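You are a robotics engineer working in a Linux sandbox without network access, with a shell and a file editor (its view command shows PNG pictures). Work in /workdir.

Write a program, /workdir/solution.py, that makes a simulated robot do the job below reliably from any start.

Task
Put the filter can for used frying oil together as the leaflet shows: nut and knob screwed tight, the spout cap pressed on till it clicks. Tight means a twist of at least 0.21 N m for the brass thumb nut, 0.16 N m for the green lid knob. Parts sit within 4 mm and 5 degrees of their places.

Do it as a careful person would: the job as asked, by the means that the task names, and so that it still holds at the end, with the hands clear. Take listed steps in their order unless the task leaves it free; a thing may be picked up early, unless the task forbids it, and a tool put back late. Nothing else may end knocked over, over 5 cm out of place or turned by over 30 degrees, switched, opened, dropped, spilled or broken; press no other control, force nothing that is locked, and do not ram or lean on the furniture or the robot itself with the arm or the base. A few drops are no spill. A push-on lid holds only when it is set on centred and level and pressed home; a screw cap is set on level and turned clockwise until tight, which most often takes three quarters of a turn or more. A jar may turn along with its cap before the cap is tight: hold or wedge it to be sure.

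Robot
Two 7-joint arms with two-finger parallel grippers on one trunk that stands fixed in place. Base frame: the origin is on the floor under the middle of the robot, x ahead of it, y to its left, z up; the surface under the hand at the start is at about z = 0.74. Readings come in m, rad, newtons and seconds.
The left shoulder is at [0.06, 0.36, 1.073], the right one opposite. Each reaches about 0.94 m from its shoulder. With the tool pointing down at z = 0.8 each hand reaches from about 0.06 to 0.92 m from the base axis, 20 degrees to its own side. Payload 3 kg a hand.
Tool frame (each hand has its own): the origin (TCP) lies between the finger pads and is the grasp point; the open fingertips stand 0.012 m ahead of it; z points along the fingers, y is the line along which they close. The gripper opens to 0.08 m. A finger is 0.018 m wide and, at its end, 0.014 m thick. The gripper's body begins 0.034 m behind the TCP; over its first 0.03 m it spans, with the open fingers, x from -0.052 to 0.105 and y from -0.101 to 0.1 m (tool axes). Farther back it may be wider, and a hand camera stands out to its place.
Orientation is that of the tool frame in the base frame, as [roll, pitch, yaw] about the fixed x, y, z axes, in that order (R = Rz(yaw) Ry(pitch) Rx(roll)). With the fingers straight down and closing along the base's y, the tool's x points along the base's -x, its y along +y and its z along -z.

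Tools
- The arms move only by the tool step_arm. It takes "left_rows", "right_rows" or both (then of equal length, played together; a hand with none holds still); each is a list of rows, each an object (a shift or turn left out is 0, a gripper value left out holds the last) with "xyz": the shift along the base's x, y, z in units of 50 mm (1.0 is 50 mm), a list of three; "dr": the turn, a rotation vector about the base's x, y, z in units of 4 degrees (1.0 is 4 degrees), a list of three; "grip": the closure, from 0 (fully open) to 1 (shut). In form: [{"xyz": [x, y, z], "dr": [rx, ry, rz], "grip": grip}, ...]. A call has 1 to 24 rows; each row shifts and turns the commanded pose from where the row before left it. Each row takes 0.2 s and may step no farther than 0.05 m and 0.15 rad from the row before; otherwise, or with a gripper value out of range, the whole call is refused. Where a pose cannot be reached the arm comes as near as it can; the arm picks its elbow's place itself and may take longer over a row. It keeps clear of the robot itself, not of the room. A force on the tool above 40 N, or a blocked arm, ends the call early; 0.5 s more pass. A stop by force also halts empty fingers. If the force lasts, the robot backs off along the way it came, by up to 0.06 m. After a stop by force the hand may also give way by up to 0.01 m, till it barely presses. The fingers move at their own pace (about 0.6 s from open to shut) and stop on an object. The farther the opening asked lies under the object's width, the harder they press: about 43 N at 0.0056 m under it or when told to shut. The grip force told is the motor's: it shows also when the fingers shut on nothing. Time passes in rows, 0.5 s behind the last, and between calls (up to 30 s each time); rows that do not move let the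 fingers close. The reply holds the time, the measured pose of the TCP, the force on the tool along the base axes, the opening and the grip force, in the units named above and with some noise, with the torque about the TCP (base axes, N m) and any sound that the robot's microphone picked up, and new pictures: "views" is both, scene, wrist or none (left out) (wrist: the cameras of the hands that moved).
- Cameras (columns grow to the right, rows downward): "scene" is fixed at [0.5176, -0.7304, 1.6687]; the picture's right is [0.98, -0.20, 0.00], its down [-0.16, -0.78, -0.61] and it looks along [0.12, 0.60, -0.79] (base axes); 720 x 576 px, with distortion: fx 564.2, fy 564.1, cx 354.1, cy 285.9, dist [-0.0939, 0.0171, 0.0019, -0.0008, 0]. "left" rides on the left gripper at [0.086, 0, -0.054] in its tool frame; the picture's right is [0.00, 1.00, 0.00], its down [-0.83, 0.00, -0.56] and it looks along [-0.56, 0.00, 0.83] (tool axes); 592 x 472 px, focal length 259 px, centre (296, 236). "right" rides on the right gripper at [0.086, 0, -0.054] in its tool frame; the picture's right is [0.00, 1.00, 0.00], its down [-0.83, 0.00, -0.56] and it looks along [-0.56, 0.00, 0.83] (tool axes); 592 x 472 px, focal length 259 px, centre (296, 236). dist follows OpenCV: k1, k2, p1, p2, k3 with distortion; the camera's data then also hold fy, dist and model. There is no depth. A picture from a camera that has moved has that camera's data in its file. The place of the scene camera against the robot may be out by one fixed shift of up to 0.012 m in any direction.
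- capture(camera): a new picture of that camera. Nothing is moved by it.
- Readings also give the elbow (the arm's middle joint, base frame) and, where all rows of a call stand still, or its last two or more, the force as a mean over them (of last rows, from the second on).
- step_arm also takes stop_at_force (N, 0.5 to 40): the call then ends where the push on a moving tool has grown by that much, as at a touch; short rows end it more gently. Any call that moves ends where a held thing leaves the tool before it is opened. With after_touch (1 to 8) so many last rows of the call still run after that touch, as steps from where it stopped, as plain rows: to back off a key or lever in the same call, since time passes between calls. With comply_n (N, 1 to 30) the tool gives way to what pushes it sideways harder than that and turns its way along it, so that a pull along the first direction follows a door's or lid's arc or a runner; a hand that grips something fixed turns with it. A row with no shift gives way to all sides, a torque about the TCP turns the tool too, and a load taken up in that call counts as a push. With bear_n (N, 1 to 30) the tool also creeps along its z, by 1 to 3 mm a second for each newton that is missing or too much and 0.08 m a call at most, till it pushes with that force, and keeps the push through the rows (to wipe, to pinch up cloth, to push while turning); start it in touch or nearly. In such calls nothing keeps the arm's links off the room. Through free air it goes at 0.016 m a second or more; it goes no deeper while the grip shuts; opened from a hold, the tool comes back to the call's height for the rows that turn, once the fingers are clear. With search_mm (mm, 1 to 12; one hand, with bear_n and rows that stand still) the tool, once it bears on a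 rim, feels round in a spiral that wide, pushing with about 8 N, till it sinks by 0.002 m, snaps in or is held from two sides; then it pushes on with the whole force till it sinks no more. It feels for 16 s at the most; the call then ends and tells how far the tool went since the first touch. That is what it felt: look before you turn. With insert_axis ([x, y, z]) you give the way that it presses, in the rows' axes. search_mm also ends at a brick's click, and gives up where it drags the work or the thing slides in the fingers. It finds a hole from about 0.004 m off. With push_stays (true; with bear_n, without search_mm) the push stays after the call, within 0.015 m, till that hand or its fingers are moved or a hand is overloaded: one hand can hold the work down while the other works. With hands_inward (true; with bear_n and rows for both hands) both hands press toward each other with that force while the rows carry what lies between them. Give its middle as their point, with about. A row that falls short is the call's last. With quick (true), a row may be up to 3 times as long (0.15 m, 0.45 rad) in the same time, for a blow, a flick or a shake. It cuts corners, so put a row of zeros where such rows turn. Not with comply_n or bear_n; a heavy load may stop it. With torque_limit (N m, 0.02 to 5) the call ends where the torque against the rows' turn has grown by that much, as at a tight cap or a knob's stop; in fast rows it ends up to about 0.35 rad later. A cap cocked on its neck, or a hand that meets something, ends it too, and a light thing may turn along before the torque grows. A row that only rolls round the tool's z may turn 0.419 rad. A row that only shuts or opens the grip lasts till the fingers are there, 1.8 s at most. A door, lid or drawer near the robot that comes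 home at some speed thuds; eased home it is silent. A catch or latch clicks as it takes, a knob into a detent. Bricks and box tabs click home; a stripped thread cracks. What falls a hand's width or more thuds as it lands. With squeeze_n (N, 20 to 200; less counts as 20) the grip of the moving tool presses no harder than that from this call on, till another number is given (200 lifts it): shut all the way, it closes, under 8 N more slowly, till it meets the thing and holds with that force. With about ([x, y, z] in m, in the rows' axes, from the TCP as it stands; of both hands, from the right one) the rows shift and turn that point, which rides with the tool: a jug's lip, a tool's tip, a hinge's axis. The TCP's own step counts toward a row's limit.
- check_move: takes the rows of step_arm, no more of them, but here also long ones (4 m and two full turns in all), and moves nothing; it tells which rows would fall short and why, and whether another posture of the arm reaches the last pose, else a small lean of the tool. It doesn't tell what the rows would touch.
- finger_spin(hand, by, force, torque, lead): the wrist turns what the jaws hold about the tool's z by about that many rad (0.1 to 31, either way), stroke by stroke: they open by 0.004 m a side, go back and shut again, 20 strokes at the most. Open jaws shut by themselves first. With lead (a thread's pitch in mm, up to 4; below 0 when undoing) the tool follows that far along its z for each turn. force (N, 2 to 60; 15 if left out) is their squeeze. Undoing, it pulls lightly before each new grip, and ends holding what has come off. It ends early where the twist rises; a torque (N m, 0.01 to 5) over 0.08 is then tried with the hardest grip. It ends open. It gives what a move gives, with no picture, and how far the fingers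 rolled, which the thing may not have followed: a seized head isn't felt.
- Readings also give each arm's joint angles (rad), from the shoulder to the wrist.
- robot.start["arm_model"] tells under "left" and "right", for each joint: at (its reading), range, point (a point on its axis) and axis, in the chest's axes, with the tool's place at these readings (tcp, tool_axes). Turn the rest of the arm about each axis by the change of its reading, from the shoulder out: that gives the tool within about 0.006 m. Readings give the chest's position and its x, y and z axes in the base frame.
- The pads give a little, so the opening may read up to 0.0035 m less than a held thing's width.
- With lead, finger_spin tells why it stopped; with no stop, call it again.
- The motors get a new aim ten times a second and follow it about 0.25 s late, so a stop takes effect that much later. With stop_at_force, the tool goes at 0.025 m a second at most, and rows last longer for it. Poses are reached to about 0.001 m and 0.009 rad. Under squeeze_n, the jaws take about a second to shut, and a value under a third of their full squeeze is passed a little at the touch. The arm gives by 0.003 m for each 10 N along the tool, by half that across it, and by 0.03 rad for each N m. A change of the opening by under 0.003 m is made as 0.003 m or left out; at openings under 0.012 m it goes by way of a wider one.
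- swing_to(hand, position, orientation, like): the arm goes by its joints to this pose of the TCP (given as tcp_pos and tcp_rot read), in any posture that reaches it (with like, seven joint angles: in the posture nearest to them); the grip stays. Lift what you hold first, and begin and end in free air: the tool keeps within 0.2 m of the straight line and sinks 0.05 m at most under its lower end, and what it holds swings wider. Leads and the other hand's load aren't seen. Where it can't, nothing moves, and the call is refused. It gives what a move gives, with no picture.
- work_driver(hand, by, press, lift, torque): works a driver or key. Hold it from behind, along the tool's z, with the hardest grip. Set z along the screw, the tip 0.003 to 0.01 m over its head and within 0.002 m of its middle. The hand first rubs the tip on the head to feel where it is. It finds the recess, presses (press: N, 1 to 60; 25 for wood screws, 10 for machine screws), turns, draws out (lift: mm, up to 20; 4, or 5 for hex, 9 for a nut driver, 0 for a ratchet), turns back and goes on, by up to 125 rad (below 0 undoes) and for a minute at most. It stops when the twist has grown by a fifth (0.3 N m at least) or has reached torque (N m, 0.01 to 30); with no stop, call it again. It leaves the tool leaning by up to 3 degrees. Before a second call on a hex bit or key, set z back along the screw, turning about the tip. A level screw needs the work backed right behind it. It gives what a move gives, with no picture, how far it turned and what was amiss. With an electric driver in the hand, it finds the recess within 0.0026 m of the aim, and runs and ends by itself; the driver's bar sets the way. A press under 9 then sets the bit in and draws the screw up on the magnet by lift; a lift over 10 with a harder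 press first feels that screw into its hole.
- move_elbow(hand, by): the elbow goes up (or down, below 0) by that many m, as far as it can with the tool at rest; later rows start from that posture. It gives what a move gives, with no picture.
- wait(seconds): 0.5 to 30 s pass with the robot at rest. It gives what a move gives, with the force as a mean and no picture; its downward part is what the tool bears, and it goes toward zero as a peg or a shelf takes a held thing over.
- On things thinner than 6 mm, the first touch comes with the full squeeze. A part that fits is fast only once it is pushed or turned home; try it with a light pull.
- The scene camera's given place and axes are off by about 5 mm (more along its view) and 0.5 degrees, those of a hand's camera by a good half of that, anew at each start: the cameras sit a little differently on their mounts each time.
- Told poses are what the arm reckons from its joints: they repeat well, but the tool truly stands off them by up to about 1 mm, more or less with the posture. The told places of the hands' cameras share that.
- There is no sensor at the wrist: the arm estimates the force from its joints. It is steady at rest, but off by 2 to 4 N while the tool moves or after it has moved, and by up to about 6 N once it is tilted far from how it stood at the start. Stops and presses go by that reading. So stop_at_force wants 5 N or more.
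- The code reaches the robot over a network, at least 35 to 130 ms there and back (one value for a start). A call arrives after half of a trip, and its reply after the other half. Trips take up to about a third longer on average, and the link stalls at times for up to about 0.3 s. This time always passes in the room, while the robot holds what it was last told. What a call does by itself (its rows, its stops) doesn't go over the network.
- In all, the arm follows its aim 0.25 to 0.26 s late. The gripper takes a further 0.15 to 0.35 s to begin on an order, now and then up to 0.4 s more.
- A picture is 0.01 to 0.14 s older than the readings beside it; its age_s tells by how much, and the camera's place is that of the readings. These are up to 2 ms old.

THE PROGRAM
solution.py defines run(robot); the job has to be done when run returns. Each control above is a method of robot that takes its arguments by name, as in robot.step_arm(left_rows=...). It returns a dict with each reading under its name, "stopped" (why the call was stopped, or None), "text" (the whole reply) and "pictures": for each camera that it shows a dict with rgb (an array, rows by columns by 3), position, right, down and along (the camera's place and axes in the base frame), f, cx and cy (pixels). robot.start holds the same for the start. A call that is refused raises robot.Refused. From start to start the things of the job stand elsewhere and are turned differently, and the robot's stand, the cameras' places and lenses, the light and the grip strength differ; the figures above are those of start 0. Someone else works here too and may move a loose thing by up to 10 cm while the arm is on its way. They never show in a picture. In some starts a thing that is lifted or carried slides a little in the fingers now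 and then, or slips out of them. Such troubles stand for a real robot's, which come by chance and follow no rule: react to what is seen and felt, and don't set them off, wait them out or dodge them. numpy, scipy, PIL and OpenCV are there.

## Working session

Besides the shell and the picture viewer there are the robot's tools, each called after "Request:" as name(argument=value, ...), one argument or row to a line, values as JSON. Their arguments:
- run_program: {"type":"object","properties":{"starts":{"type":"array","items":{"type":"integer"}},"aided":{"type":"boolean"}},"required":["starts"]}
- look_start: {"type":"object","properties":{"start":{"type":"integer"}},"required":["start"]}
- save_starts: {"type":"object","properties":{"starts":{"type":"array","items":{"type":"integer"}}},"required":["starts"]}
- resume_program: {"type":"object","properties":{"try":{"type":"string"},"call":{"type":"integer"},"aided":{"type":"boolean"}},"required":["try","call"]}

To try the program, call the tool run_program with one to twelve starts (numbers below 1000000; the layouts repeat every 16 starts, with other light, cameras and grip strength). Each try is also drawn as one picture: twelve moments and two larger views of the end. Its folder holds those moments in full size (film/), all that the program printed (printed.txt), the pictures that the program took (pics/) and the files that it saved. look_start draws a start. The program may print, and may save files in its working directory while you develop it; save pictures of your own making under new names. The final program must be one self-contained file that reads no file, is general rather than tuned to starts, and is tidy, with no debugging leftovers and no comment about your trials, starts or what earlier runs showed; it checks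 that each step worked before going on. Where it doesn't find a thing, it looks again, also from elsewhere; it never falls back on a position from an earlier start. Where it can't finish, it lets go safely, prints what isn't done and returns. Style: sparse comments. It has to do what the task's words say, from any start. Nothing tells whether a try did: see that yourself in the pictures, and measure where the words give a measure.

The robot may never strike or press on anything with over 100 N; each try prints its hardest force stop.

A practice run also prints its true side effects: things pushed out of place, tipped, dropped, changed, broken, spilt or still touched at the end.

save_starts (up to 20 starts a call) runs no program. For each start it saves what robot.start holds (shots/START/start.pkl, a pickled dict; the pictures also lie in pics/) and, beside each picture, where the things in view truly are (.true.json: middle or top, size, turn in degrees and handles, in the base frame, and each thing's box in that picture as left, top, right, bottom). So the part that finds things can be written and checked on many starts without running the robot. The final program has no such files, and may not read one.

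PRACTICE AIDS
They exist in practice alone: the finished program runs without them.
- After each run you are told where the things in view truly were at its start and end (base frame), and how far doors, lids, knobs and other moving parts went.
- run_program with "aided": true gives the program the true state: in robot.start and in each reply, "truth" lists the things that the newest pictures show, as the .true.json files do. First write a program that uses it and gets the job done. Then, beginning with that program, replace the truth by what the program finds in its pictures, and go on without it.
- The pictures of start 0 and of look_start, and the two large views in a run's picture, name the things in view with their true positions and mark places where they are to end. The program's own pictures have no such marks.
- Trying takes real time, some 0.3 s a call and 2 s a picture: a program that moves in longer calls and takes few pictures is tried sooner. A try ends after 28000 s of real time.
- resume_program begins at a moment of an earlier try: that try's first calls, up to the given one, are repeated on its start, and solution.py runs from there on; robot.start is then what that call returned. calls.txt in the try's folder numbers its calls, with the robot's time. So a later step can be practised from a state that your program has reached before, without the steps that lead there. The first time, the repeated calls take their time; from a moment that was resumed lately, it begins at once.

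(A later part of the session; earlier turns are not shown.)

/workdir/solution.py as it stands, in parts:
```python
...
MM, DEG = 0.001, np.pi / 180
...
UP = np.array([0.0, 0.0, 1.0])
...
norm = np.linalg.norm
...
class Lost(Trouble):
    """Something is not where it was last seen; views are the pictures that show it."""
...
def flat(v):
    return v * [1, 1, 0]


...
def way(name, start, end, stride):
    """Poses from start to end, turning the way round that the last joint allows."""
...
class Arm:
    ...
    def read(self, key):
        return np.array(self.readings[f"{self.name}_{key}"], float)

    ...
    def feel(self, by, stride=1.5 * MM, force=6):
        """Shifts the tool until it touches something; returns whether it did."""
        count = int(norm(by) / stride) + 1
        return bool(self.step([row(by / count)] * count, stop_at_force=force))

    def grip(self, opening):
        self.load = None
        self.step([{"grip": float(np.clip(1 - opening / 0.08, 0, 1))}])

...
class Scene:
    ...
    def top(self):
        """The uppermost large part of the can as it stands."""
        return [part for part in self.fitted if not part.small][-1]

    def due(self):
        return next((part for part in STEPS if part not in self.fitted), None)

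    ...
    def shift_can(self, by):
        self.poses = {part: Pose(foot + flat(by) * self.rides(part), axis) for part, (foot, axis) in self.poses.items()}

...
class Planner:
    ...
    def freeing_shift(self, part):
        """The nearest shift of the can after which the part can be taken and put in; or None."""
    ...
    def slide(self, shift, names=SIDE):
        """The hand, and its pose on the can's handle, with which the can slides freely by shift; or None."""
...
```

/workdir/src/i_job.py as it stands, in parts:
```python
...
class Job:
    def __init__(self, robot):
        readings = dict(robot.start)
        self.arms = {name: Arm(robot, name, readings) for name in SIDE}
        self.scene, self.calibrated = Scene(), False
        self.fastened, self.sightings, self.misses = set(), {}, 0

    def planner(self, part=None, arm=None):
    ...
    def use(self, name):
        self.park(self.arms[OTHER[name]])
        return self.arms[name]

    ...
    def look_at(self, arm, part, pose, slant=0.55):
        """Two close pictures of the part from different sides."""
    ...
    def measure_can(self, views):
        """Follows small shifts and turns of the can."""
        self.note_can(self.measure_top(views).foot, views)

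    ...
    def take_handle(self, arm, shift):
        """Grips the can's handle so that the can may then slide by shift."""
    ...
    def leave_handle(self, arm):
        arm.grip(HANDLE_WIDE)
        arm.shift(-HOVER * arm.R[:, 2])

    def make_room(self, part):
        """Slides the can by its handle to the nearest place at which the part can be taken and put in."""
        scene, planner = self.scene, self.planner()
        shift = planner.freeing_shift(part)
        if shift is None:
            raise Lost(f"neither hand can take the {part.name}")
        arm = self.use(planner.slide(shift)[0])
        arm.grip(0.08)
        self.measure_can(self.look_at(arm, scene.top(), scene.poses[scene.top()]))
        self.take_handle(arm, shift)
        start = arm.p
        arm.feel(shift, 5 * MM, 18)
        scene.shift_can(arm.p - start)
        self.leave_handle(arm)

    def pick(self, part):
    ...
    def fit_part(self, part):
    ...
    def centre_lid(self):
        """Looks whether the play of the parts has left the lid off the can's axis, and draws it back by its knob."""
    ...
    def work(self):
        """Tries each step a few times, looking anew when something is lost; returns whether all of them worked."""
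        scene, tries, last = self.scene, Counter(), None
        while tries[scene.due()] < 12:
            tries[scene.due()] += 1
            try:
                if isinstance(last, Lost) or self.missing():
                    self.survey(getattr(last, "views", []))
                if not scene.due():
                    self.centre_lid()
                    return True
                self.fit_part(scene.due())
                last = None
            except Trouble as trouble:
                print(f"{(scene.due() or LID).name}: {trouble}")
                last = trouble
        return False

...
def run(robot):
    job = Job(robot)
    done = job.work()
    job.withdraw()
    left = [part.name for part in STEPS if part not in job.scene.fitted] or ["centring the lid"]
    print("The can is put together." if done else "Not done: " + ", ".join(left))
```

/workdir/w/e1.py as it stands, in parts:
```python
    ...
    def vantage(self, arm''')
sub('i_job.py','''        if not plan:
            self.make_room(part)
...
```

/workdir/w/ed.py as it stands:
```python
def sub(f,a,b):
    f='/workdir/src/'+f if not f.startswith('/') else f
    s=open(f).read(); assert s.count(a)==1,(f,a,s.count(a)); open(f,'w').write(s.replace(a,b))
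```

```bash
cd /workdir && cat src/a_base.py src/b_parts.py src/g_scene.py
```

```text
"""Puts the filter can together: bowl, cartridge, nut, sieve, lid, knob, spout cap."""
from collections import Counter, namedtuple
from copy import copy
from functools import cached_property
from itertools import chain, islice, product

import cv2
import numpy as np
from scipy.spatial import cKDTree
from scipy.spatial.distance import cdist
from scipy.spatial.transform import Rotation

MM, DEG = 0.001, np.pi / 180
TABLE, BOARD, LEAFLET_HALF = 0.74, 0.008, 0.21
UP = np.array([0.0, 0.0, 1.0])
DOWN = np.diag([-1.0, 1.0, -1.0])
SIDE = {"left": 1, "right": -1}
OTHER = {"left": "right", "right": "left"}
norm = np.linalg.norm


class Trouble(Exception):
    """A step did not work out and may be tried again."""


class Lost(Trouble):
    """Something is not where it was last seen; views are the pictures that show it."""

    def __init__(self, text, views=()):
        super().__init__(text)
        self.views = list(views)


def vec(*values):
    return np.array(values, float)


def unit(v):
    return v / (norm(v, axis=-1, keepdims=True) + 1e-12)


def flat(v):
    return v * [1, 1, 0]


def heading(angle):
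    return np.stack([np.cos(angle), np.sin(angle), 0 * angle], -1)


def circle(n):
    return heading(np.arange(n) * 2 * np.pi / n)


def bearing(v):
    return np.arctan2(v[1], v[0])


def wrap(angle):
    return (angle + np.pi) % (2 * np.pi) - np.pi


def rot(rotvec):
    return Rotation.from_rotvec(rotvec).as_matrix()


def rotvec(R):
    return Rotation.from_matrix(R).as_rotvec()


def between(a, b):
    return np.arccos(np.clip(a @ b, -1, 1))


def swing(a, b):
    """The least rotation that takes direction a to direction b."""
    axis = np.cross(a, b)
    if norm(axis) < 1e-9:
        axis = np.cross(a, [0.6, 0.64, 0.48])
    return rot(unit(axis) * between(a, b))


class Pose(namedtuple("Pose", "foot axis")):
    """Where a round part is: the middle of its underside, and its upward axis."""

    def at(self, height):
        return self.foot + height * self.axis

    def tilt(self):
        return between(self.axis, UP)

    def out_of(self, p, R):
        return Pose(p + R @ self.foot, R @ self.axis)

    def into(self, p, R):
        return Pose((self.foot - p) @ R, self.axis @ R)


def stands(pose):
    return pose.tilt() < 25 * DEG
class Part:
    """A solid of revolution.

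    outline: its section as (radius, height) corners in mm, counter-clockwise.
    rings: the corners that show as edges, each with its brighter side (1 inside, -1 outside, 0 either).
    walls: the corners from which an outer wall rises.
    seat: the height of its underside above the can's, once it is fitted.
    under: the rings that show from below, if they are others.
    """

    def __init__(self, name, outline, rings, walls, seat, under=None):
        self.name, self.rings, self.walls, self.under = name, rings, walls, under or rings
        self.outline, self.seat = np.array(outline) * MM, seat * MM
        self.radius, self.height = self.outline.max(0)
        self.small = self.radius < 0.04
        self.run = np.roll(self.outline, -1, 0) - self.outline

    def middle(self, pose):
        return pose.at(self.height / 2)

    def lowest(self, pose):
        return pose.foot[2] + (self.outline @ vec(-norm(pose.axis[:2]), pose.axis[2])).min()

    @cached_property
    def skin(self):
        rings = [a + run * t for a, run in zip(self.outline, self.run)
                 for t in np.linspace(0, 1, int(norm(run) / 0.009) + 1, endpoint=False)]
        return np.vstack([r * circle(max(12, int(r / MM))) + h * UP for r, h in rings])

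    def surface(self, pose):
        return pose.foot + self.skin @ swing(UP, pose.axis).T

    def contour(self, pose, eye, spacing):
        """Points on the edges seen from eye, with their tangents and brighter sides."""
        frame = swing(UP, pose.axis)
        e = (eye - pose.foot) @ frame
        points, tangents, sides = [], [], []
        for k, side in (self.rings if e[2] > self.height / 2 else self.under).items():
            r, h = self.outline[k]
            n = int(np.clip(2 * np.pi * r / spacing, 10, 110))
            a = np.arange(n) * 2 * np.pi / n
            points.append(r * heading(a) + h * UP)
            tangents.append(heading(a + np.pi / 2) * np.sign(e[2] - h))
            sides.append(np.full(n, side))
        for k in self.walls:
            (r, h), (dr, dh) = self.outline[k], self.run[k]
            cos = (r + (e[2] - h) * dr / dh) / (norm(e[:2]) + 1e-9)
            if abs(cos) < 1:
                t = np.linspace(0.15, 0.85, int(np.clip(dh * np.sqrt(1 - cos ** 2) / spacing, 2, 14)))[:, None]
                for a in bearing(e) + np.arccos(cos) * vec(1, -1):
                    points.append((r + t * dr) * heading(a) + (h + t * dh) * UP)
                    tangents.append(np.tile(unit(dr * heading(a) + dh * UP), (len(t), 1)))
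                    sides.append(np.zeros(len(t)))
        return pose.foot + np.vstack(points) @ frame.T, np.vstack(tangents) @ frame.T, np.concatenate(sides)

    def hides(self, pose, points, eye):
        """Whether the part lies between each of the points and eye."""
        frame = swing(UP, pose.axis)
        o, d = (points - pose.foot) @ frame, unit(eye - points) @ frame
        (r0, h0), (dr, dh) = self.outline.T, self.run.T
        u, v = dh * r0 + dr * (o[:, 2:] - h0), dr * d[:, 2:]
        a = dh ** 2 * (d[:, :2] ** 2).sum(1)[:, None] - v * v
        b = dh ** 2 * (o[:, :2] * d[:, :2]).sum(1)[:, None] - u * v
        c = dh ** 2 * (o[:, :2] ** 2).sum(1)[:, None] - u * u
        disc = np.where(dh == 0, 0, b * b - a * c)
        hidden = np.zeros(len(points), bool)
        for sign in (1, -1):
            t = (sign * np.sqrt(np.abs(disc)) - b) / (a + 1e-30)
            q = o[:, None] + t[..., None] * d[:, None]
            s = ((norm(q[..., :2], axis=2) - r0) * dr + (q[..., 2] - h0) * dh) / (dr ** 2 + dh ** 2)
            met = (disc >= 0) & ((u + v * t) * dh >= 0) & (s > 0) & (s < 1)
            hidden |= (met & (t > 0.8 * MM)).any(1)
        return hidden


CAN = Part("can", [(0, 0), (57, 0), (59.8, 2.5), (60.1, 110), (57.4, 110), (57.4, 3), (0, 3)],
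           {2: 0, 3: 1, 4: -1}, [2], 0)
BOWL = Part("bowl", [(0, 0), (34, 0), (34, 15), (54.5, 15), (55, 30), (66.8, 30), (66.6, 80), (64.2, 80), (64.2, 33),
                     (52, 33), (52, 22), (31, 21), (31, 4), (3.3, 4), (3.3, 44.5), (0, 44.5)],
            {6: 1, 7: -1, 11: 0, 14: 0}, [], 80, {1: 0, 3: 0, 5: 0})
CARTRIDGE = Part("cartridge", [(4.5, 2), (6.1, 0), (28.1, 0), (29, 1), (29, 3.5), (29, 24.5), (29, 27), (28.1, 28),
                               (6.1, 28), (4.5, 26)],
                 {4: 0, 7: 0, 8: 0}, [4], 84, {1: 0, 2: 0, 5: 0})
NUT = Part("nut", [(5.2, 0), (10.7, 0), (10.7, 4.5), (14.7, 4.5), (14.8, 18), (4.1, 18), (4.1, 2)],
           {0: 0, 1: 0, 3: 0, 4: 0, 5: 0}, [3], 112)
SIEVE = Part("sieve", [(0, 0), (55, 0), (62, 24.5), (70, 24.5), (70.2, 27), (59.7, 26.7), (54, 3), (0, 3)],
             {4: 0, 5: 0}, [], 136, {1: 0, 3: 0})
LID = Part("lid", [(54, 1), (55.5, 1), (55.5, 7), (68, 7), (68.2, 11), (12.9, 17), (12.9, 26.6), (3, 26.6), (3, 37),
                   (0, 37), (0, 7), (54, 7)],
           {4: 0, 5: 0, 6: 0}, [5], 156, {0: 0, 3: 0})
KNOB = Part("knob", [(0, 0), (11.3, 0), (11.3, 15), (15.5, 15.5), (15.7, 27), (12, 29), (0, 30)],
            {1: 0, 3: 0, 4: 0}, [1, 3], 182)
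CAP = Part("cap", [(7.5, 0), (11, 0), (11, 17.2), (9, 18), (0, 18), (0, 16), (7.5, 16)],
           {0: 0, 1: 0, 2: 0}, [1], 96)
SPOUT = Part("spout", [(0, 0), (9.5, 0), (9.5, 5), (7.2, 5), (7.2, 17), (5, 17), (5, 7), (0, 7)],
             {2: 0, 3: 0, 4: 0, 5: 0}, [3], 91)
STEPS = [BOWL, CARTRIDGE, NUT, SIEVE, LID, KNOB, CAP]
SPOUT_REACH = 0.1055
# The middle lines of the spout and the handle: distance from the can's axis toward the spout, and height.
SPOUT_LINE = np.array([(65, 39), (75, 47), (88, 58), (97, 69), (103, 80)]) * MM
HANDLE_LINE = np.array([(-68, 92), (-80, 92), (-92, 92), (-103, 85), (-106, 72), (-106, 58), (-102, 45), (-88, 32),
                        (-72, 27)]) * MM
ALOFT = TABLE + 0.06


class Scene:
    """What is known of the things on the table."""

    def __init__(self):
        self.poses, self.fitted = {}, [CAN]
        self.boards, self.leaflet, self.spout = [], None, 0 * UP
        self.front, self.right, self.wall = 0.35, -0.55, 0.55

    def ground(self, points):
        z = np.full(len(points), TABLE)
        for a, b, _, d in self.boards:
            shares = np.linalg.solve(np.c_[b - a, d - a], (points[:, :2] - a).T)
            z[((shares > 0) & (shares < 1)).all(0)] = TABLE + BOARD
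        return z

    def others(self, part):
        return [(other, pose) for other, pose in self.poses.items() if other is not part]

    def top(self):
        """The uppermost large part of the can as it stands."""
        return [part for part in self.fitted if not part.small][-1]

    def due(self):
        return next((part for part in STEPS if part not in self.fitted), None)

    def height(self):
        return TABLE + max(part.seat + part.height for part in self.fitted)

    def seat(self, part):
        """Where a part belongs."""
        middle = flat(self.poses[self.top()].foot)
        return Pose(middle + SPOUT_REACH * self.spout * (part in (CAP, SPOUT)) + (TABLE + part.seat) * UP, UP)

    def put_can(self, middle):
        for part in self.fitted:
            self.poses[part] = Pose(flat(middle) + (TABLE + part.seat) * UP, UP)
        if CAP in self.fitted:
            self.poses[CAP] = self.seat(CAP)

    def rides(self, part):
        """Whether the part goes where the can goes."""
        return part in self.fitted or part.lowest(self.poses[part]) > ALOFT

    def shift_can(self, by):
        self.poses = {part: Pose(foot + flat(by) * self.rides(part), axis) for part, (foot, axis) in self.poses.items()}

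    def in_place(self, part):
        """Whether the part is on the can as it is when let go there."""
        if part not in self.poses:
            return False
        off = self.poses[part].foot - self.seat(part).foot
        high = (GRIPS[part].rest if part in THREADS else 0) + 2.5 * MM
        tilt = (8 if part.small else 4) * DEG
        return norm(off[:2]) < 8 * MM and -5 * MM < off[2] < high and self.poses[part].tilt() < tilt

    def cocked(self, part):
        """Whether the part is the sieve, inside the bowl's rim but caught on it at one side."""
        off = self.poses[part].foot - self.seat(part).foot
        return part is SIEVE and norm(off[:2]) < 9 * MM and abs(off[2]) < 14 * MM and self.poses[part].tilt() < 13 * DEG

    def may_be_at(self, part, pose):
        """Whether the part could have come to rest at that pose."""
        middle, low = part.middle(pose), part.lowest(pose)
        if part is self.top():
            return pose.tilt() < 5 * DEG and abs(low - TABLE - part.seat) < 0.025
        for other, place in self.others(part):
            nested = other.small != part.small or other in self.fitted and CAN in self.poses and not other.small
            if not nested and norm(middle - other.middle(place)) < (0.015 if part.small else 0.04):
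                return False
        if low > TABLE + 0.025 and CAN in self.poses and not any(
                norm(flat(middle - place.foot)) < other.radius + 0.07 for other, place in self.others(part)):
            return False
        if low > ALOFT and CAN in self.poses:
            off_axis = norm(flat(middle - self.poses[CAN].foot))
            if off_axis > 0.13 or off_axis < 6 * MM and part in THREADS and pose.axis[2] < 0:
                return False
        beside = self.leaflet and abs(middle[1] - self.leaflet[0][1]) > LEAFLET_HALF + 0.01
        inset = min(part.radius, 0.03)
        return (TABLE - 0.025 < low < self.height() + 0.03 and self.right + inset < middle[1] < self.wall
                and middle[0] > self.front + inset and self.beyond_leaflet(middle) < (0.12 if beside else 0.02))

    def settle(self, part, spot, views, thorough):
        """The score and the pose of a small part, with its middle near the spot, that explain the pictures best."""
        best, rounds = (0, None), []
        if spot[2] < TABLE + 0.05:
            rounds.append(resting_poses(part, flat(spot) + TABLE * UP, self.ground))
        if thorough:
            rounds.append(odd_poses(part, spot, self.ground))
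        for guesses in rounds:
            if best[0] < SURE:
                fits = promising_fits(part, guesses, views, self.ground, self.others(part))
                best = max([best] + [f for f in fits if self.may_be_at(part, f[1])], key=lambda f: f[0])
        return best

    def locate(self, part, views, hint, thorough=True):
        """The score and the pose that explain the pictures best; unless thorough, a small part is on the table."""
        others = self.others(part)

        def possible(pose):
            return self.may_be_at(part, pose)

        if part.small:
            heights = np.arange(0.012, 0.22, 0.015) if thorough else vec((BOARD + part.height) / 2)
            hints = [hint] * bool(hint) + [self.seat(part)] * thorough
            spots = chain(map(part.middle, hints), colour_spots(part, views, heights))
            spots = islice((s for s in spots if possible(Pose(s - part.height / 2 * UP, UP))), 6)
            fits = (self.settle(part, spot, views, thorough) for spot in spots)
        else:
            guesses = chain([hint] if hint else [], level_poses(part, views, TABLE + part.seat),
                            level_poses(part, views, TABLE + BOARD / 2), rim_poses(part, views))
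            fits = islice(rim_fits(part, filter(possible, guesses), views, self.ground, others), 24)
        best = (0, None)
        for score, pose in fits:
            if score > best[0] and possible(pose):
                best = score, pose
            if best[0] > SURE + 0.06 * (not part.small):
                break
        return best

    def beyond_leaflet(self, points):
        if self.leaflet is None:
            return points[..., 0] - 0.95
        foot, away = self.leaflet
        return (points - foot) @ away

    def cloud(self, without=None):
        """Points on everything that a hand has to keep clear of."""
        return np.vstack([self.can_cloud(without), self.rest_cloud(without)])

    def can_cloud(self, without=None):
        if CAN not in self.poses:
            return np.zeros((0, 3))
        points = [part.surface(pose) for part, pose in self.others(without) if self.rides(part)]
        tubes = self.seat(CAN).foot + np.vstack([SPOUT_LINE, HANDLE_LINE]) @ [self.spout, UP]
        points += [tubes + 0.009 * d for d in np.vstack([np.eye(3), -np.eye(3)])]
        return np.vstack(points + [SPOUT.surface(self.seat(SPOUT))])

    def rest_cloud(self, without=None):
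        points = [np.zeros((0, 3))]
        points += [part.surface(pose) for part, pose in self.others(without) if not self.rides(part)]
        for corners in self.boards:
            shares = np.linspace(0, 1, 50)[:, None, None]
            edge = (corners + shares * (np.roll(corners, 1, 0) - corners)).reshape(-1, 2)
            points.append(np.c_[edge, np.full(len(edge), TABLE + BOARD - 2 * MM)])
        if self.leaflet:
            foot, away = self.leaflet
            edge = foot - 0.008 * away + np.arange(LEAFLET_HALF + 0.025, -0.255, -0.0125)[:, None] * np.cross(UP, away)
            points += [edge + t * (0.5 * away + 0.866 * UP) for t in np.arange(0, 0.33, 0.0125)]
            points.append(edge[0] + np.arange(0, 0.2, 0.0125)[:, None] * away)
        return np.vstack(points)

    def gap(self, cloud, name, boxes, p, R):
        """The least distance, up to 0.03 m, to anything from the forearm and the boxes at that pose of the tool."""
        balls = posture(name, p, R).balls
        tall = cloud[cloud[:, 2] > balls[:, 2].min() - 0.1]
        arm = min(cdist(tall, balls).min(initial=1), balls[:, 2].min() - TABLE - BOARD) - FOREARM_RADIUS
        local = (cloud - p) @ R
        local = local[((local > boxes[:, 0].min(0) - 0.03) & (local < boxes[:, 1].max(0) + 0.03)).all(1), None]
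        outside = np.maximum(np.maximum(boxes[:, 0] - local, local - boxes[:, 1]), 0)
        corners, fingers = p + box_points(boxes) @ R.T, box_points(boxes)[:, 2] > -0.03
        return min(arm, np.sqrt((outside ** 2).sum(2).min(initial=0.03 ** 2)),
                   (corners[:, 2] - self.ground(corners) + 3 * MM * fingers).min(),
                   0.15 - self.beyond_leaflet(corners).max(),
                   self.wall - 0.015 - max(corners[:, 1].max(), balls[:, 1].max() + FOREARM_RADIUS))

    def free_spots(self, part):
        """A few level places, roomy and between the arms, where the part may be put down; each with a cost."""
        cloud = self.cloud(part)
        tall = cloud[:, 2] > TABLE + 0.05
        options, spots = [], []
        for x, y in product(np.arange(0.39 + part.radius, 0.72, 0.02), np.arange(-0.4, 0.41, 0.02)):
            distance = norm(cloud[:, :2] - (x, y), axis=1)
            room = distance.min() - part.radius
            if room > 0.012:
                cost = 20 * (0.115 - min(room, 0.05) - 0.5 * min(distance[tall].min(), 0.13)) + 3 * np.hypot(x - 0.5, y)
                options.append((cost, vec(x, y, self.ground(vec(x, y, 0)[None])[0])))
        for cost, spot in sorted(options, key=lambda o: o[0]):
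            if len(spots) < 5 and all(norm(spot - other) > 0.07 for _, other in spots):
                spots.append((cost, spot))
        return spots
```

```bash
cd /workdir && cat src/f_arm.py; cat w/build.py w/debug.py; ls; ls tries 2>/dev/null | tail -5
```

```text
# The hand behind its fingers, as boxes in the tool's frame: palm, plug, camera, wrist.
BODY_BOXES = np.array([
    [(-22, -101, -60), (22, 101, -34)], [(-32, -103, -115), (32, 103, -50)], [(-52, -18, -85), (-25, 18, -46)],
    [(25, -10, -95), (75, 10, -60)], [(72, -20, -90), (113, 20, -48)], [(-75, -75, -160), (75, 75, -122)],
    [(-55, -55, -290), (55, 55, -105)]]) * MM
# The forearm as balls: from the wrist toward the elbow, and along the wrist's hinge toward the robot's middle.
FOREARM_BALLS, FOREARM_RADIUS = np.array([(0, 0), (0, 70), (90, 55), (180, 15)]) * MM, 0.068
ROLL_MIDDLE, ROLL_SPAN = -0.785, 2.6

Posture = namedtuple("Posture", "stretch bend roll balls")


def shoulder(name):
    return vec(0.06, 0.36 * SIDE[name], 1.073)


def posture(name, p, R):
    """The arm's stretch, its wrist's bend, its last joint's angle from mid-range and its forearm, with the elbow up."""
    z = R[:, 2]
    neck = p - 0.207 * z - shoulder(name)
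    forearm = unit(flat(neck))
    for _ in range(3):
        out = unit(forearm - (forearm @ z) * z)
        wrist = neck - 0.088 * out
        stretch = norm(wrist)
        dip = np.arccos(min((stretch ** 2 + 0.0476) / (0.7856 * stretch), 1)) + 0.2116 - np.arcsin(wrist[2] / stretch)
        forearm = np.cos(dip) * unit(flat(wrist)) - np.sin(dip) * UP
    roll = SIDE[name] * np.arctan2(-out @ R[:, 1], -out @ R[:, 0])
    balls = shoulder(name) + wrist + FOREARM_BALLS @ [-forearm, SIDE[name] * np.cross(z, out)]
    return Posture(stretch, between(forearm, z) * np.sign(out @ flat(neck)), wrap(roll - ROLL_MIDDLE), balls)


def strain(name, p, R):
    """How awkward a pose is for the arm; infinite where it is out of reach."""
    stretch, bend, roll, _ = posture(name, p, R)
    if not (0.3 < stretch < 0.712 and 0.25 < bend < 2.2 and abs(roll) < ROLL_SPAN):
        return np.inf
    across = -SIDE[name] * (p[1] - 0.1 * R[1, 2])
    return (max(0, (stretch - 0.65) / 0.04, (0.46 - stretch) / 0.08) ** 2 + (max(0, across - 0.1) / 0.06) ** 2
            + (max(0, 0.6 - bend) / 0.3) ** 2 + (roll / ROLL_SPAN) ** 4)


def way(name, start, end, stride):
    """Poses from start to end, turning the way round that the last joint allows."""
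    (p0, R0), (p1, R1) = start, end
    lean0, lean1 = (rotvec(swing(-UP, R[:, 2])) for R in (R0, R1))
    yaw0, yaw1 = bearing(-(rot(-lean0) @ R0)[:, 0]), bearing(-(rot(-lean1) @ R1)[:, 0])
    rolled = SIDE[name] * (posture(name, *end).roll - posture(name, *start).roll)
    turn = rolled + wrap(yaw1 - yaw0 - rolled)
    count = int(max(norm(p1 - p0) / stride, (abs(turn) + norm(lean1 - lean0)) / min(4 * stride, 0.14))) + 1
    return [(p0 + t * (p1 - p0), rot(lean0 + t * (lean1 - lean0)) @ rot((yaw0 + t * turn) * UP) @ DOWN)
            for t in np.linspace(0, 1, count + 1)]


def row(shift=(0, 0, 0), turn=(0, 0, 0)):
    return {"xyz": [float(s) / 0.05 for s in shift], "dr": [float(t) / (4 * DEG) for t in turn]}


def hand_boxes(opening, load=None, shut=None):
    """The hand and its load as boxes; with shut, the fingers fill all their way from that opening on."""
    fingers = FINGER_BOXES[:4] + np.outer([shut or opening, opening], [0, 0.5, 0])
    boxes = [fingers, np.sort(fingers * [1, -1, 1], axis=1), BODY_BOXES]
    if load:
        points = load.part.surface(load.hold)
        boxes.append([[points.min(0), points.max(0)]])
    return np.vstack(boxes)


def box_points(boxes, count=2):
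    shares = np.array(list(product(np.linspace(0, 1, count), repeat=3)))
    return (boxes[:, :1] + shares * (boxes[:, 1:] - boxes[:, :1])).reshape(-1, 3)


# A held part, its pose in the tool's frame, and the pose that the hand's camera then makes of it.
Load = namedtuple("Load", "part hold seen")


class Arm:
    """One arm with its gripper and camera."""

    def __init__(self, robot, name, readings):
        self.robot, self.name, self.readings = robot, name, readings
        self.camera = Camera(robot.start["pictures"][name])
        self.load, self.sounds = None, []

    def read(self, key):
        return np.array(self.readings[f"{self.name}_{key}"], float)

    @property
    def p(self):
        return self.read("tcp_pos")

    @property
    def R(self):
        return Rotation.from_euler("xyz", self.read("tcp_rot")).as_matrix()

    @property
    def opening(self):
        return float(self.read("opening"))

    def call(self, control, **arguments):
        try:
            self.readings.update(control(**arguments))
        except self.robot.Refused as refusal:
            raise Trouble(refusal) from refusal
        self.sounds += [line for line in self.readings["text"].splitlines() if line.startswith("heard")]

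    def step(self, rows, **options):
        """Plays the rows; returns why they were stopped, if they were."""
        for k in range(0, len(rows), 24):
            self.call(self.robot.step_arm, **{self.name + "_rows": rows[k:k + 24]}, **options)
            if self.readings["stopped"]:
                break
        stopped = self.readings["stopped"]
        if self.load and self.opening < max(0.5 * MM, grip_for(self.load.part, self.load.hold).width - 6 * MM):
            lost, self.load = self.load.part, None
            raise Lost(f"the {lost.name} slipped out of the fingers")
        return stopped

    def follow(self, poses):
        stopped = self.step([row(p1 - p0, rotvec(R1 @ R0.T)) for (p0, R0), (p1, R1) in zip(poses, poses[1:])])
        if stopped:
            raise Lost(stopped)

    def shift(self, by, stride=0.01):
        self.follow(way(self.name, (self.p, self.R), (self.p + by, self.R), stride))

    def move(self, p, R, within=0.4 * MM, stride=0.02):
        """Goes straight to the pose and takes out what error is left."""
        for _ in range(4):
            if norm(self.p - p) < within and norm(rotvec(R @ self.R.T)) < 12 * within:
                return
            self.follow(way(self.name, (self.p, self.R), (p, R), stride))
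        if norm(self.p - p) > within + 2 * MM or norm(rotvec(R @ self.R.T)) > 12 * within + 0.03:
            raise Trouble(f"the {self.name} hand fell short of its aim")

    def feel(self, by, stride=1.5 * MM, force=6):
        """Shifts the tool until it touches something; returns whether it did."""
        count = int(norm(by) / stride) + 1
        return bool(self.step([row(by / count)] * count, stop_at_force=force))

    def grip(self, opening):
        self.load = None
        self.step([{"grip": float(np.clip(1 - opening / 0.08, 0, 1))}])

    def raise_elbow(self):
        rolled = self.read("joint angles")[6] - ROLL_MIDDLE - posture(self.name, self.p, self.R).roll
        if abs(rolled) > 0.25 or abs(self.read("elbow")[1]) > 0.42:
            self.call(self.robot.move_elbow, hand=self.name, by=0.3)

    def look(self):
        self.step([row()], views="wrist")
        return View(self.readings["pictures"][self.name]["rgb"], self.camera, self.p, self.R, self.opening, self.load)
import glob,sys
def source(upto='z'):
    return '\n\n'.join(open(f).read() for f in sorted(glob.glob('/workdir/src/*.py')) if f.split('/')[-1][0]<=upto)
if __name__=='__main__':
    s=source()
    for f in sys.argv[1:]: s+='\n\n'+open(f).read()
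    open('/workdir/solution.py','w').write(s)
import pickle, traceback, time as _time
np.set_printoptions(precision=1, suppress=True, linewidth=220, legacy='1.25')
_N = {'cream oil can': CAN, 'filter bowl': BOWL, 'filter cartridge': CARTRIDGE, 'mesh sieve': SIEVE, 'oil can lid': LID,
      'brass thumb nut': NUT, 'green lid knob': KNOB, 'spout cap': CAP}
_T, _LOG, _S = {}, [], {'t': 0, 'tag': '', 'calls': 0, 't0': _time.time()}
def _p(*a):
    with open('dbg.txt', 'a') as f: print(f"[{_S['t']:.0f} c{_S['calls']} v{len(_LOG)} r{_time.time() - _S['t0']:.0f}]", *a, file=f)
def _mm(v): return np.round(np.asarray(v) * 1000, 1)
def _err(part, pose):
    t = _T.get(part)
    if not t: return f'at {_mm(part.middle(pose))} tilt {pose.tilt()/DEG:.1f}'
    return f"err {_mm(part.middle(pose) - t['centre'])} tilt {pose.tilt()/DEG:.1f}/{t['tilt']}"
def _wrap(cls, name, after=None, before=None):
    if not hasattr(cls, name): return
    old = getattr(cls, name)
    def new(self, *a, **k):
        if before: before(self, *a, **k)
        r = old(self, *a, **k)
        if after: after(self, r, *a, **k)
        return r
    setattr(cls, name, new)
class _Robot:
    def __init__(s, r): s.r, s.start, s.Refused = r, r.start, r.Refused
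    def __getattr__(s, n):
        def f(**k):
            r = getattr(s.r, n)(**k); _S['calls'] += 1; _S['t'] = r.get('t', _S['t'])
            _S['ey'] = max(_S.get('ey', 0), r['left_elbow'][1]) if 'left_elbow' in r else _S.get('ey', 0)
            if 'left_elbow' in r: _S.setdefault('trace', []).append((_S['t'], n, _S['tag'], {h: np.r_[r[h + '_tcp_pos'], r[h + '_tcp_rot'], r[h + '_elbow'], r[h + '_joint angles'], r[h + '_contact_force'], r[h + '_opening']] for h in SIDE}))
            st = r.get('stopped')
            if st and 'changed by as much' not in st and 'torque grew' not in st: _p('STOP', st[:150])
            for l in r['text'].splitlines():
                if l.startswith('heard') or not l.startswith(('t:', 'left', 'right', 'chest', 'stop', 'truth', 'picture')): _p('  >>', l[:160])
            return r
        return f
def _look(arm, view, *a):
    now = {_N[t['name']]: t for t in arm.readings.get('truth') or [] if t['name'] in _N}
    for part, t in now.items():
        if part in _T and norm(np.array(t['centre']) - _T[part]['centre']) > .012 and not (arm.load and arm.load.part is part):
            if _S.get('held') is not part and (part is CAN or part not in _S['job'].scene.fitted): _p('  MOVED', part.name, _T[part]['centre'], '->', t['centre'], 'tilt', t['tilt'], 'yaw', _T[part]['yaw'], t['yaw'])
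    if arm.load: _S['held'] = arm.load.part
    _T.update(now)
    _LOG.append(dict(hand=arm.name, p=arm.p, R=arm.R, opening=arm.opening, tag=_S['tag'], truth={k.name: v for k, v in now.items()},
                     load=arm.load and (arm.load.part.name, tuple(arm.load.hold), tuple(arm.load.seen)), t=_S['t'], f=arm.camera.f, centre=arm.camera.centre,
                     poses={k.name: tuple(v) for k, v in _S['job'].scene.poses.items()}, fitted=[q.name for q in _S['job'].scene.fitted], spout=_S['job'].scene.spout))
_wrap(Arm, 'look', _look)
def _tag(name):
    def f(self, *a, **k):
        _S['tag'] = name + ' ' + ' '.join(x.name for x in a if isinstance(x, (Part, Arm))); _p(_S['tag'].upper())
    return f
for _n in ('survey', 'pick', 'put_down', 'put_in', 'check_fitted', 'take_handle', 'has_caught', 'set_down', 'make_room', 'centre_lid', 'reach_screw', 'push_down', 'identify_unseated'): _wrap(Job, _n, before=_tag(_n))
_wrap(Job, '__init__', lambda j, r, *a: _S.update(job=j))
_wrap(Camera, 'calibrate', lambda c, r, v: _p('  calib', round(r, 2), _mm(c.shift[:3]), c.shift[3:] / DEG))
_wrap(Job, 'identify', lambda j, r, *a: _p('  ', round(r, 2), ' | '.join(f'{q.name} {_err(q, ps)}' for q, ps in j.scene.poses.items() if q not in j.scene.fitted or q is j.scene.top())))
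_wrap(Job, 'plan', lambda j, r, part: r and _p('  plan', r.name, f'lean {lean_of(r.hold)/DEG:.0f} cost {r.cost:.1f}'))
_wrap(Job, 'measure_loose', lambda j, r, part, views, *a, **k: _p('  loose', _err(part, r), 'q', [round(quality(part, r, [v], j.scene.others(part)), 2) for v in views]))
_wrap(Job, 'measure_level', lambda j, r, part, g, views: _p('  level', part.name, _mm(r.foot), _err(part, r), 'q', [round(quality(part, r, [v], j.scene.others(part)), 2) for v in views]))
_wrap(Job, 'note_can', lambda j, r, *a: _p('  spout', round(bearing(j.scene.spout) / DEG), CAN in _T and _T[CAN]['yaw'] + 180))
_wrap(Job, 'clasp', lambda j, r, arm, *a: a[-1] == 'handle' and _p('  clasp', _mm(arm.opening)))
def _load(j, r, arm, view):
    if not arm.load: return
    part, hold, seen = arm.load; t = _T.get(part)
    v = copy(view); v.load = None
    true = t and _mm((np.array(t['centre']) - arm.p) @ arm.R)
    _p('  load', 'hold', _mm(part.middle(hold)), f'{lean_of(hold)/DEG:.1f}', 'seen', _mm(part.middle(seen)), f'{lean_of(seen)/DEG:.1f}', 'true', true,
       f"tilt {hold.out_of(arm.p, arm.R).tilt()/DEG:.1f}/{t and t['tilt']}", 'q', round(quality(part, seen.out_of(*v.tool), [v]), 2), 'op', _mm(arm.opening), 'F', arm.read('grip_force'))
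_wrap(Job, 'check_load', _load)
_wrap(Job, 'lower', lambda j, r, arm, seat, *a: _p('  lowered to', _mm(arm.load.hold.out_of(arm.p, arm.R).foot - seat.foot), 'F', arm.read('contact_force')))
def _step(arm, r, rows, **k):
    if 'bear_n' in k: _S.setdefault('tw', []).append('%s%.0f@%.1f%s' % ('L' if abs(rows[-1]['dr'][2]) > 2.5 else 's', k['bear_n'], arm.p[2] * 1000, '*' + r.split()[3] if r else ''))
    if rows[0].get('grip') == 1: _S['op'] = arm.opening
    if arm.load: _S['op'] = arm.opening
_wrap(Arm, 'step', _step)
_wrap(Job, 'screw', lambda j, r, *a: _p('  strokes', *_S.pop('tw', [])))
_wrap(Job, 'press_home', lambda j, r, arm: _p('  pressed', _mm(arm.p), arm.read('contact_force'), j.arms[OTHER[arm.name]].read('contact_force')))
def _rel(q):
    if q not in _T or CAN not in _T: return q.name
    s = heading(np.radians(_T[CAN]['yaw'] + 180.))
    return f"{q.name} {_mm(np.array(_T[q]['centre']) - _T[CAN]['centre'] - (.0013 + SPOUT_REACH * (q is CAP)) * s - (q.seat + q.height / 2 - .055) * UP)} {_T[q]['tilt']}"
_wrap(Job, 'check_fitted', lambda j, r, arm, part: (_p('  FITTED', _rel(part)), _dump()))
_wrap(Job, 'survey', lambda j, r, *a: _dump())
_wrap(Arm, 'call', lambda arm, r, control, **k: 'by' in k and _p('  elbow', arm.name, _mm(arm.read('elbow'))))
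_wrap(Planner, 'freeing_shift', lambda j, r, *a: _p('  shift', r if r is None else _mm(r)))
_oi = Trouble.__init__
def _ti(self, *a):
    _oi(self, *a); _p('!!', type(self).__name__, *a, [f.name for f in traceback.extract_stack()[-6:-1] if f.name != 'new'], 'op', _mm(_S.get('op', 0)), *_S.pop('tw', []))
Trouble.__init__ = _ti
_run = run
def _finish():
    job = _S['job']
    _p('END', ' | '.join(_rel(q) for q in STEPS), 'cpu', round(_time.process_time()), 'elbow y max', _S.get('ey'))
    _dump()
def _dump():
    job = _S['job']
    pickle.dump(dict(log=_LOG, trace=_S.get('trace'), cams={n: (a.camera.shift, a.camera.grey) for n, a in job.arms.items()}, boards=job.scene.boards, leaflet=job.scene.leaflet, table=(job.scene.front, job.scene.right, job.scene.wall)), open('dbg.pkl', 'wb'))
def run(robot):
    try:
        _run(_Robot(robot))
    except Exception:
        print('CRASH'); _p(traceback.format_exc())
    _finish()
pics
runs
shots
solution.py
src
start0
w
```

```bash
cd /workdir/w && cp -r ../src src_ctx12a && cat ed.py && python - <<'EOF'
from ed import sub
sub('i_job.py', '''        self.fastened, self.sightings, self.misses = set(), {}, 0
''', '''        self.fastened, self.sightings, self.misses, self.slid = set(), {}, 0, 0 * UP
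''')
sub('i_job.py', '''    def make_room(self, part):
        """Slides the can by its handle to the nearest place at which the part can be taken and put in."""
        scene, planner = self.scene, self.planner()
        shift = planner.freeing_shift(part)
        if shift is None:
            raise Lost(f"neither hand can take the {part.name}")
        arm = self.use(planner.slide(shift)[0])
        arm.grip(0.08)
        self.measure_can(self.look_at(arm, scene.top(), scene.poses[scene.top()]))
        self.take_handle(arm, shift)
        start = arm.p
        arm.feel(shift, 5 * MM, 18)
        scene.shift_can(arm.p - start)
        self.leave_handle(arm)
''', '''    def slide_can(self, shift):
        scene = self.scene
        arm = self.use(self.planner().slide(shift)[0])
        arm.grip(0.08)
        self.measure_can(self.look_at(arm, scene.top(), scene.poses[scene.top()]))
        self.take_handle(arm, shift)
        start = arm.p
        arm.feel(shift, 5 * MM, 18)
        scene.shift_can(arm.p - start)
        self.slid = self.slid + flat(arm.p - start)
        self.leave_handle(arm)

    def make_room(self, part):
        """Slides the can by its handle to the nearest place at which the part can be taken and put in."""
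        shift = self.planner().freeing_shift(part)
        if shift is None:
            raise Lost(f"neither hand can take the {part.name}")
        self.slide_can(shift)

    def way_back(self):
        """The shift that undoes as much as may be of the can's sliding; None if there is no need or no way."""
        shifts = [-share * self.slid for share in (1, 0.85, 0.7, 0.55) if norm(self.slid) > 0.03]
        return next(filter(self.planner().slide, shifts), None)
''')
sub('i_job.py', '''                if not scene.due():
                    self.centre_lid()
                    return True
                self.fit_part(scene.due())
                last = None
''', '''                if scene.due():
                    self.fit_part(scene.due())
                else:
                    self.centre_lid()
                    shift = self.way_back()
                    if shift is None or tries[None] > 5:
                        return True
                    self.slide_can(shift)
                last = None
''')
sub('i_job.py', '''    print("The can is put together." if done else "Not done: " + ", ".join(left))
''', '''    print("The can is put together." if done else "Not done: " + ", ".join(left))
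    if norm(job.slid) > 0.05:
        print("Not done: sliding the can back to where it stood")
''')
EOF
sed -i "s/'make_room', /'make_room', 'slide_can', /" debug.py
cd .. && python w/build.py w/debug.py && python -c "import ast;ast.parse(open('solution.py').read())" && sed -n '/def work/,$p' src/i_job.py
```

```text
def sub(f,a,b):
    f='/workdir/src/'+f if not f.startswith('/') else f
    s=open(f).read(); assert s.count(a)==1,(f,a,s.count(a)); open(f,'w').write(s.replace(a,b))
    def work(self):
        """Tries each step a few times, looking anew when something is lost; returns whether all of them worked."""
        scene, tries, last = self.scene, Counter(), None
        while tries[scene.due()] < 12:
            tries[scene.due()] += 1
            try:
                if isinstance(last, Lost) or self.missing():
                    self.survey(getattr(last, "views", []))
                if scene.due():
                    self.fit_part(scene.due())
                else:
                    self.centre_lid()
                    shift = self.way_back()
                    if shift is None or tries[None] > 5:
                        return True
                    self.slide_can(shift)
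                last = None
            except Trouble as trouble:
                print(f"{(scene.due() or LID).name}: {trouble}")
                last = trouble
        return False

    def withdraw(self):
        for arm in sorted(self.arms.values(), key=lambda arm: not arm.load):
            try:
                if arm.load:
                    self.put_down(self.use(arm.name))
                self.park(arm)
            except Trouble as trouble:
                print(f"{arm.name} hand: {trouble}")


def run(robot):
    job = Job(robot)
    done = job.work()
    job.withdraw()
    left = [part.name for part in STEPS if part not in job.scene.fitted] or ["centring the lid"]
    print("The can is put together." if done else "Not done: " + ", ".join(left))
    if norm(job.slid) > 0.05:
        print("Not done: sliding the can back to where it stood")
```

Request:
run_program(
  starts=[112,113,114,117],
)

```text
start 112: the program ran to its end; ended at 1609 s after 820 calls; force stops 0; side effects: none; picture: runs/050_start112/film.png
truly, at the start (base frame, m): cream oil can middle [0.743, -0.071, 0.795], turned -77.0 degrees; filter bowl middle [0.904, 0.17, 0.788], turned -109.0 degrees; filter cartridge middle [0.54, -0.184, 0.754], turned -167.0 degrees; mesh sieve middle [0.819, -0.338, 0.761], turned 89.0 degrees; oil can lid middle [0.594, 0.2, 0.764], turned 18.0 degrees; brass thumb nut middle [0.621, -0.39, 0.757], turned 89.0 degrees; green lid knob middle [0.489, -0.324, 0.755], turned 9.0 degrees; spout cap middle [0.883, -0.121, 0.749], turned 72.0 degrees; green drying board middle [0.76, 0.162, 0.744], turned -90.0 degrees; purple drying board middle [0.741, -0.337, 0.744], turned -91.0 degrees
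truly, at the end (base frame, m): cream oil can middle [0.748, -0.07, 0.795], turned -74.0 degrees; filter bowl middle [0.749, -0.068, 0.86], turned 76.0 degrees; mesh sieve middle [0.748, -0.068, 0.889], turned 51.0 degrees; oil can lid middle [0.748, -0.069, 0.914], turned 30.0 degrees; green lid knob middle [0.748, -0.069, 0.937], turned -135.0 degrees; spout cap middle [0.72, 0.033, 0.845], turned 43.0 degrees; purple drying board middle [0.741, -0.337, 0.744], turned -91.0 degrees
sieve: the sieve slipped out of the fingers
knob: the knob slides in the fingers
knob: the knob slipped out of the fingers
cap: the can had to be moved for the cap
The can is put together.

start 113: the program ran to its end; ended at 1619 s after 763 calls; force stops 0; side effects: none; picture: runs/050_start113/film.png
truly, at the start (base frame, m): cream oil can middle [0.664, 0.017, 0.795], turned -87.0 degrees; filter bowl middle [0.754, 0.272, 0.788], turned 95.0 degrees; filter cartridge middle [0.486, -0.157, 0.759], turned 34.0 degrees; mesh sieve middle [0.731, -0.246, 0.761], turned 87.0 degrees; oil can lid middle [0.46, 0.267, 0.764], turned -162.0 degrees; brass thumb nut middle [0.531, -0.292, 0.757], turned 87.0 degrees; green lid knob middle [0.622, -0.243, 0.763], turned -51.0 degrees; spout cap middle [0.792, -0.019, 0.749], turned 157.0 degrees; purple drying board middle [0.653, -0.242, 0.744], turned -93.0 degrees; green drying board middle [0.63, 0.268, 0.744], turned -95.0 degrees
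truly, at the end (base frame, m): cream oil can middle [0.665, 0.019, 0.795], turned -91.0 degrees; filter bowl middle [0.666, 0.02, 0.86], turned 138.0 degrees; mesh sieve middle [0.666, 0.019, 0.889], turned 79.0 degrees; oil can lid middle [0.665, 0.019, 0.914], turned 61.0 degrees; green lid knob middle [0.665, 0.019, 0.937], turned 18.0 degrees; spout cap middle [0.667, 0.125, 0.845], turned 40.0 degrees; green drying board middle [0.63, 0.268, 0.744], turned -95.0 degrees; purple drying board middle [0.653, -0.242, 0.744], turned -93.0 degrees
bowl: the bowl slipped out of the fingers
nut: the nut slipped out of the fingers
cap: the can had to be moved for the cap
cap: the can had to be moved for the cap
The can is put together.

start 114: the program ran to its end; ended at 1428 s after 713 calls; force stops 0; side effects: none; picture: runs/050_start114/film.png
truly, at the start (base frame, m): cream oil can middle [0.669, -0.076, 0.795], turned -85.0 degrees; filter bowl middle [0.759, 0.202, 0.788], turned -112.0 degrees; filter cartridge middle [0.439, -0.206, 0.754], turned 158.0 degrees; mesh sieve middle [0.716, -0.453, 0.76], turned -121.0 degrees; oil can lid middle [0.531, 0.16, 0.766], turned -167.0 degrees; brass thumb nut middle [0.527, -0.391, 0.757], turned 89.0 degrees; green lid knob middle [0.5, -0.461, 0.755], turned -8.0 degrees; spout cap middle [0.565, -0.226, 0.751], turned -9.0 degrees; green drying board middle [0.674, 0.154, 0.744], turned -89.0 degrees; purple drying board middle [0.649, -0.339, 0.744], turned -91.0 degrees; whiting steak middle [0.892, 0.359, 0.757], turned -84.0 degrees
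truly, at the end (base frame, m): cream oil can middle [0.682, -0.074, 0.795], turned -92.0 degrees; filter bowl middle [0.684, -0.072, 0.86], turned 77.0 degrees; mesh sieve middle [0.683, -0.073, 0.889], turned -69.0 degrees; oil can lid middle [0.683, -0.072, 0.914], turned 0.0 degrees; green lid knob middle [0.683, -0.072, 0.937], turned 163.0 degrees; spout cap middle [0.686, 0.033, 0.845], turned -55.0 degrees; purple drying board middle [0.649, -0.339, 0.744], turned -91.0 degrees; filter can leaflet middle [0.927, -0.367, 0.873], turned -89.0 degrees
cap: the can had to be moved for the cap
The can is put together.

start 117: the program ran to its end; ended at 1377 s after 677 calls; force stops 0; side effects: none; picture: runs/050_start117/film.png
truly, at the start (base frame, m): cream oil can middle [0.65, -0.028, 0.795], turned -90.0 degrees; filter bowl middle [0.768, 0.275, 0.788], turned 167.0 degrees; filter cartridge middle [0.503, 0.05, 0.754], turned -134.0 degrees; mesh sieve middle [0.733, -0.278, 0.761], turned 90.0 degrees; oil can lid middle [0.832, 0.031, 0.758], turned -67.0 degrees; brass thumb nut middle [0.535, -0.333, 0.757], turned 90.0 degrees; green lid knob middle [0.609, -0.396, 0.755], turned -140.0 degrees; spout cap middle [0.772, -0.15, 0.749], turned 172.0 degrees; green drying board middle [0.655, 0.212, 0.744], turned -90.0 degrees; purple drying board middle [0.655, -0.278, 0.744], turned -90.0 degrees
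truly, at the end (base frame, m): cream oil can middle [0.652, 0.001, 0.795], turned -90.0 degrees; filter bowl middle [0.652, 0.004, 0.86], turned 105.0 degrees; mesh sieve middle [0.652, 0.003, 0.889], turned 102.0 degrees; oil can lid middle [0.652, 0.003, 0.914], turned -164.0 degrees; green lid knob middle [0.652, 0.003, 0.937], turned -133.0 degrees; spout cap middle [0.653, 0.107, 0.845], turned 64.0 degrees; purple drying board middle [0.655, -0.278, 0.744], turned -90.0 degrees; green drying board middle [0.655, 0.212, 0.744], turned -90.0 degrees
cap: the can had to be moved for the cap
cap: the cap is not where it was
The can is put together.
```

```bash
cd /workdir && for s in 112 113 114 117; do echo "== $s"; awk '/CHECK_FITTED.*cap/{f=1} f' runs/050_start$s/dbg.txt | cut -c1-260 | tail -32; done
```

```text
== 112
== 113
== 114
== 117
```

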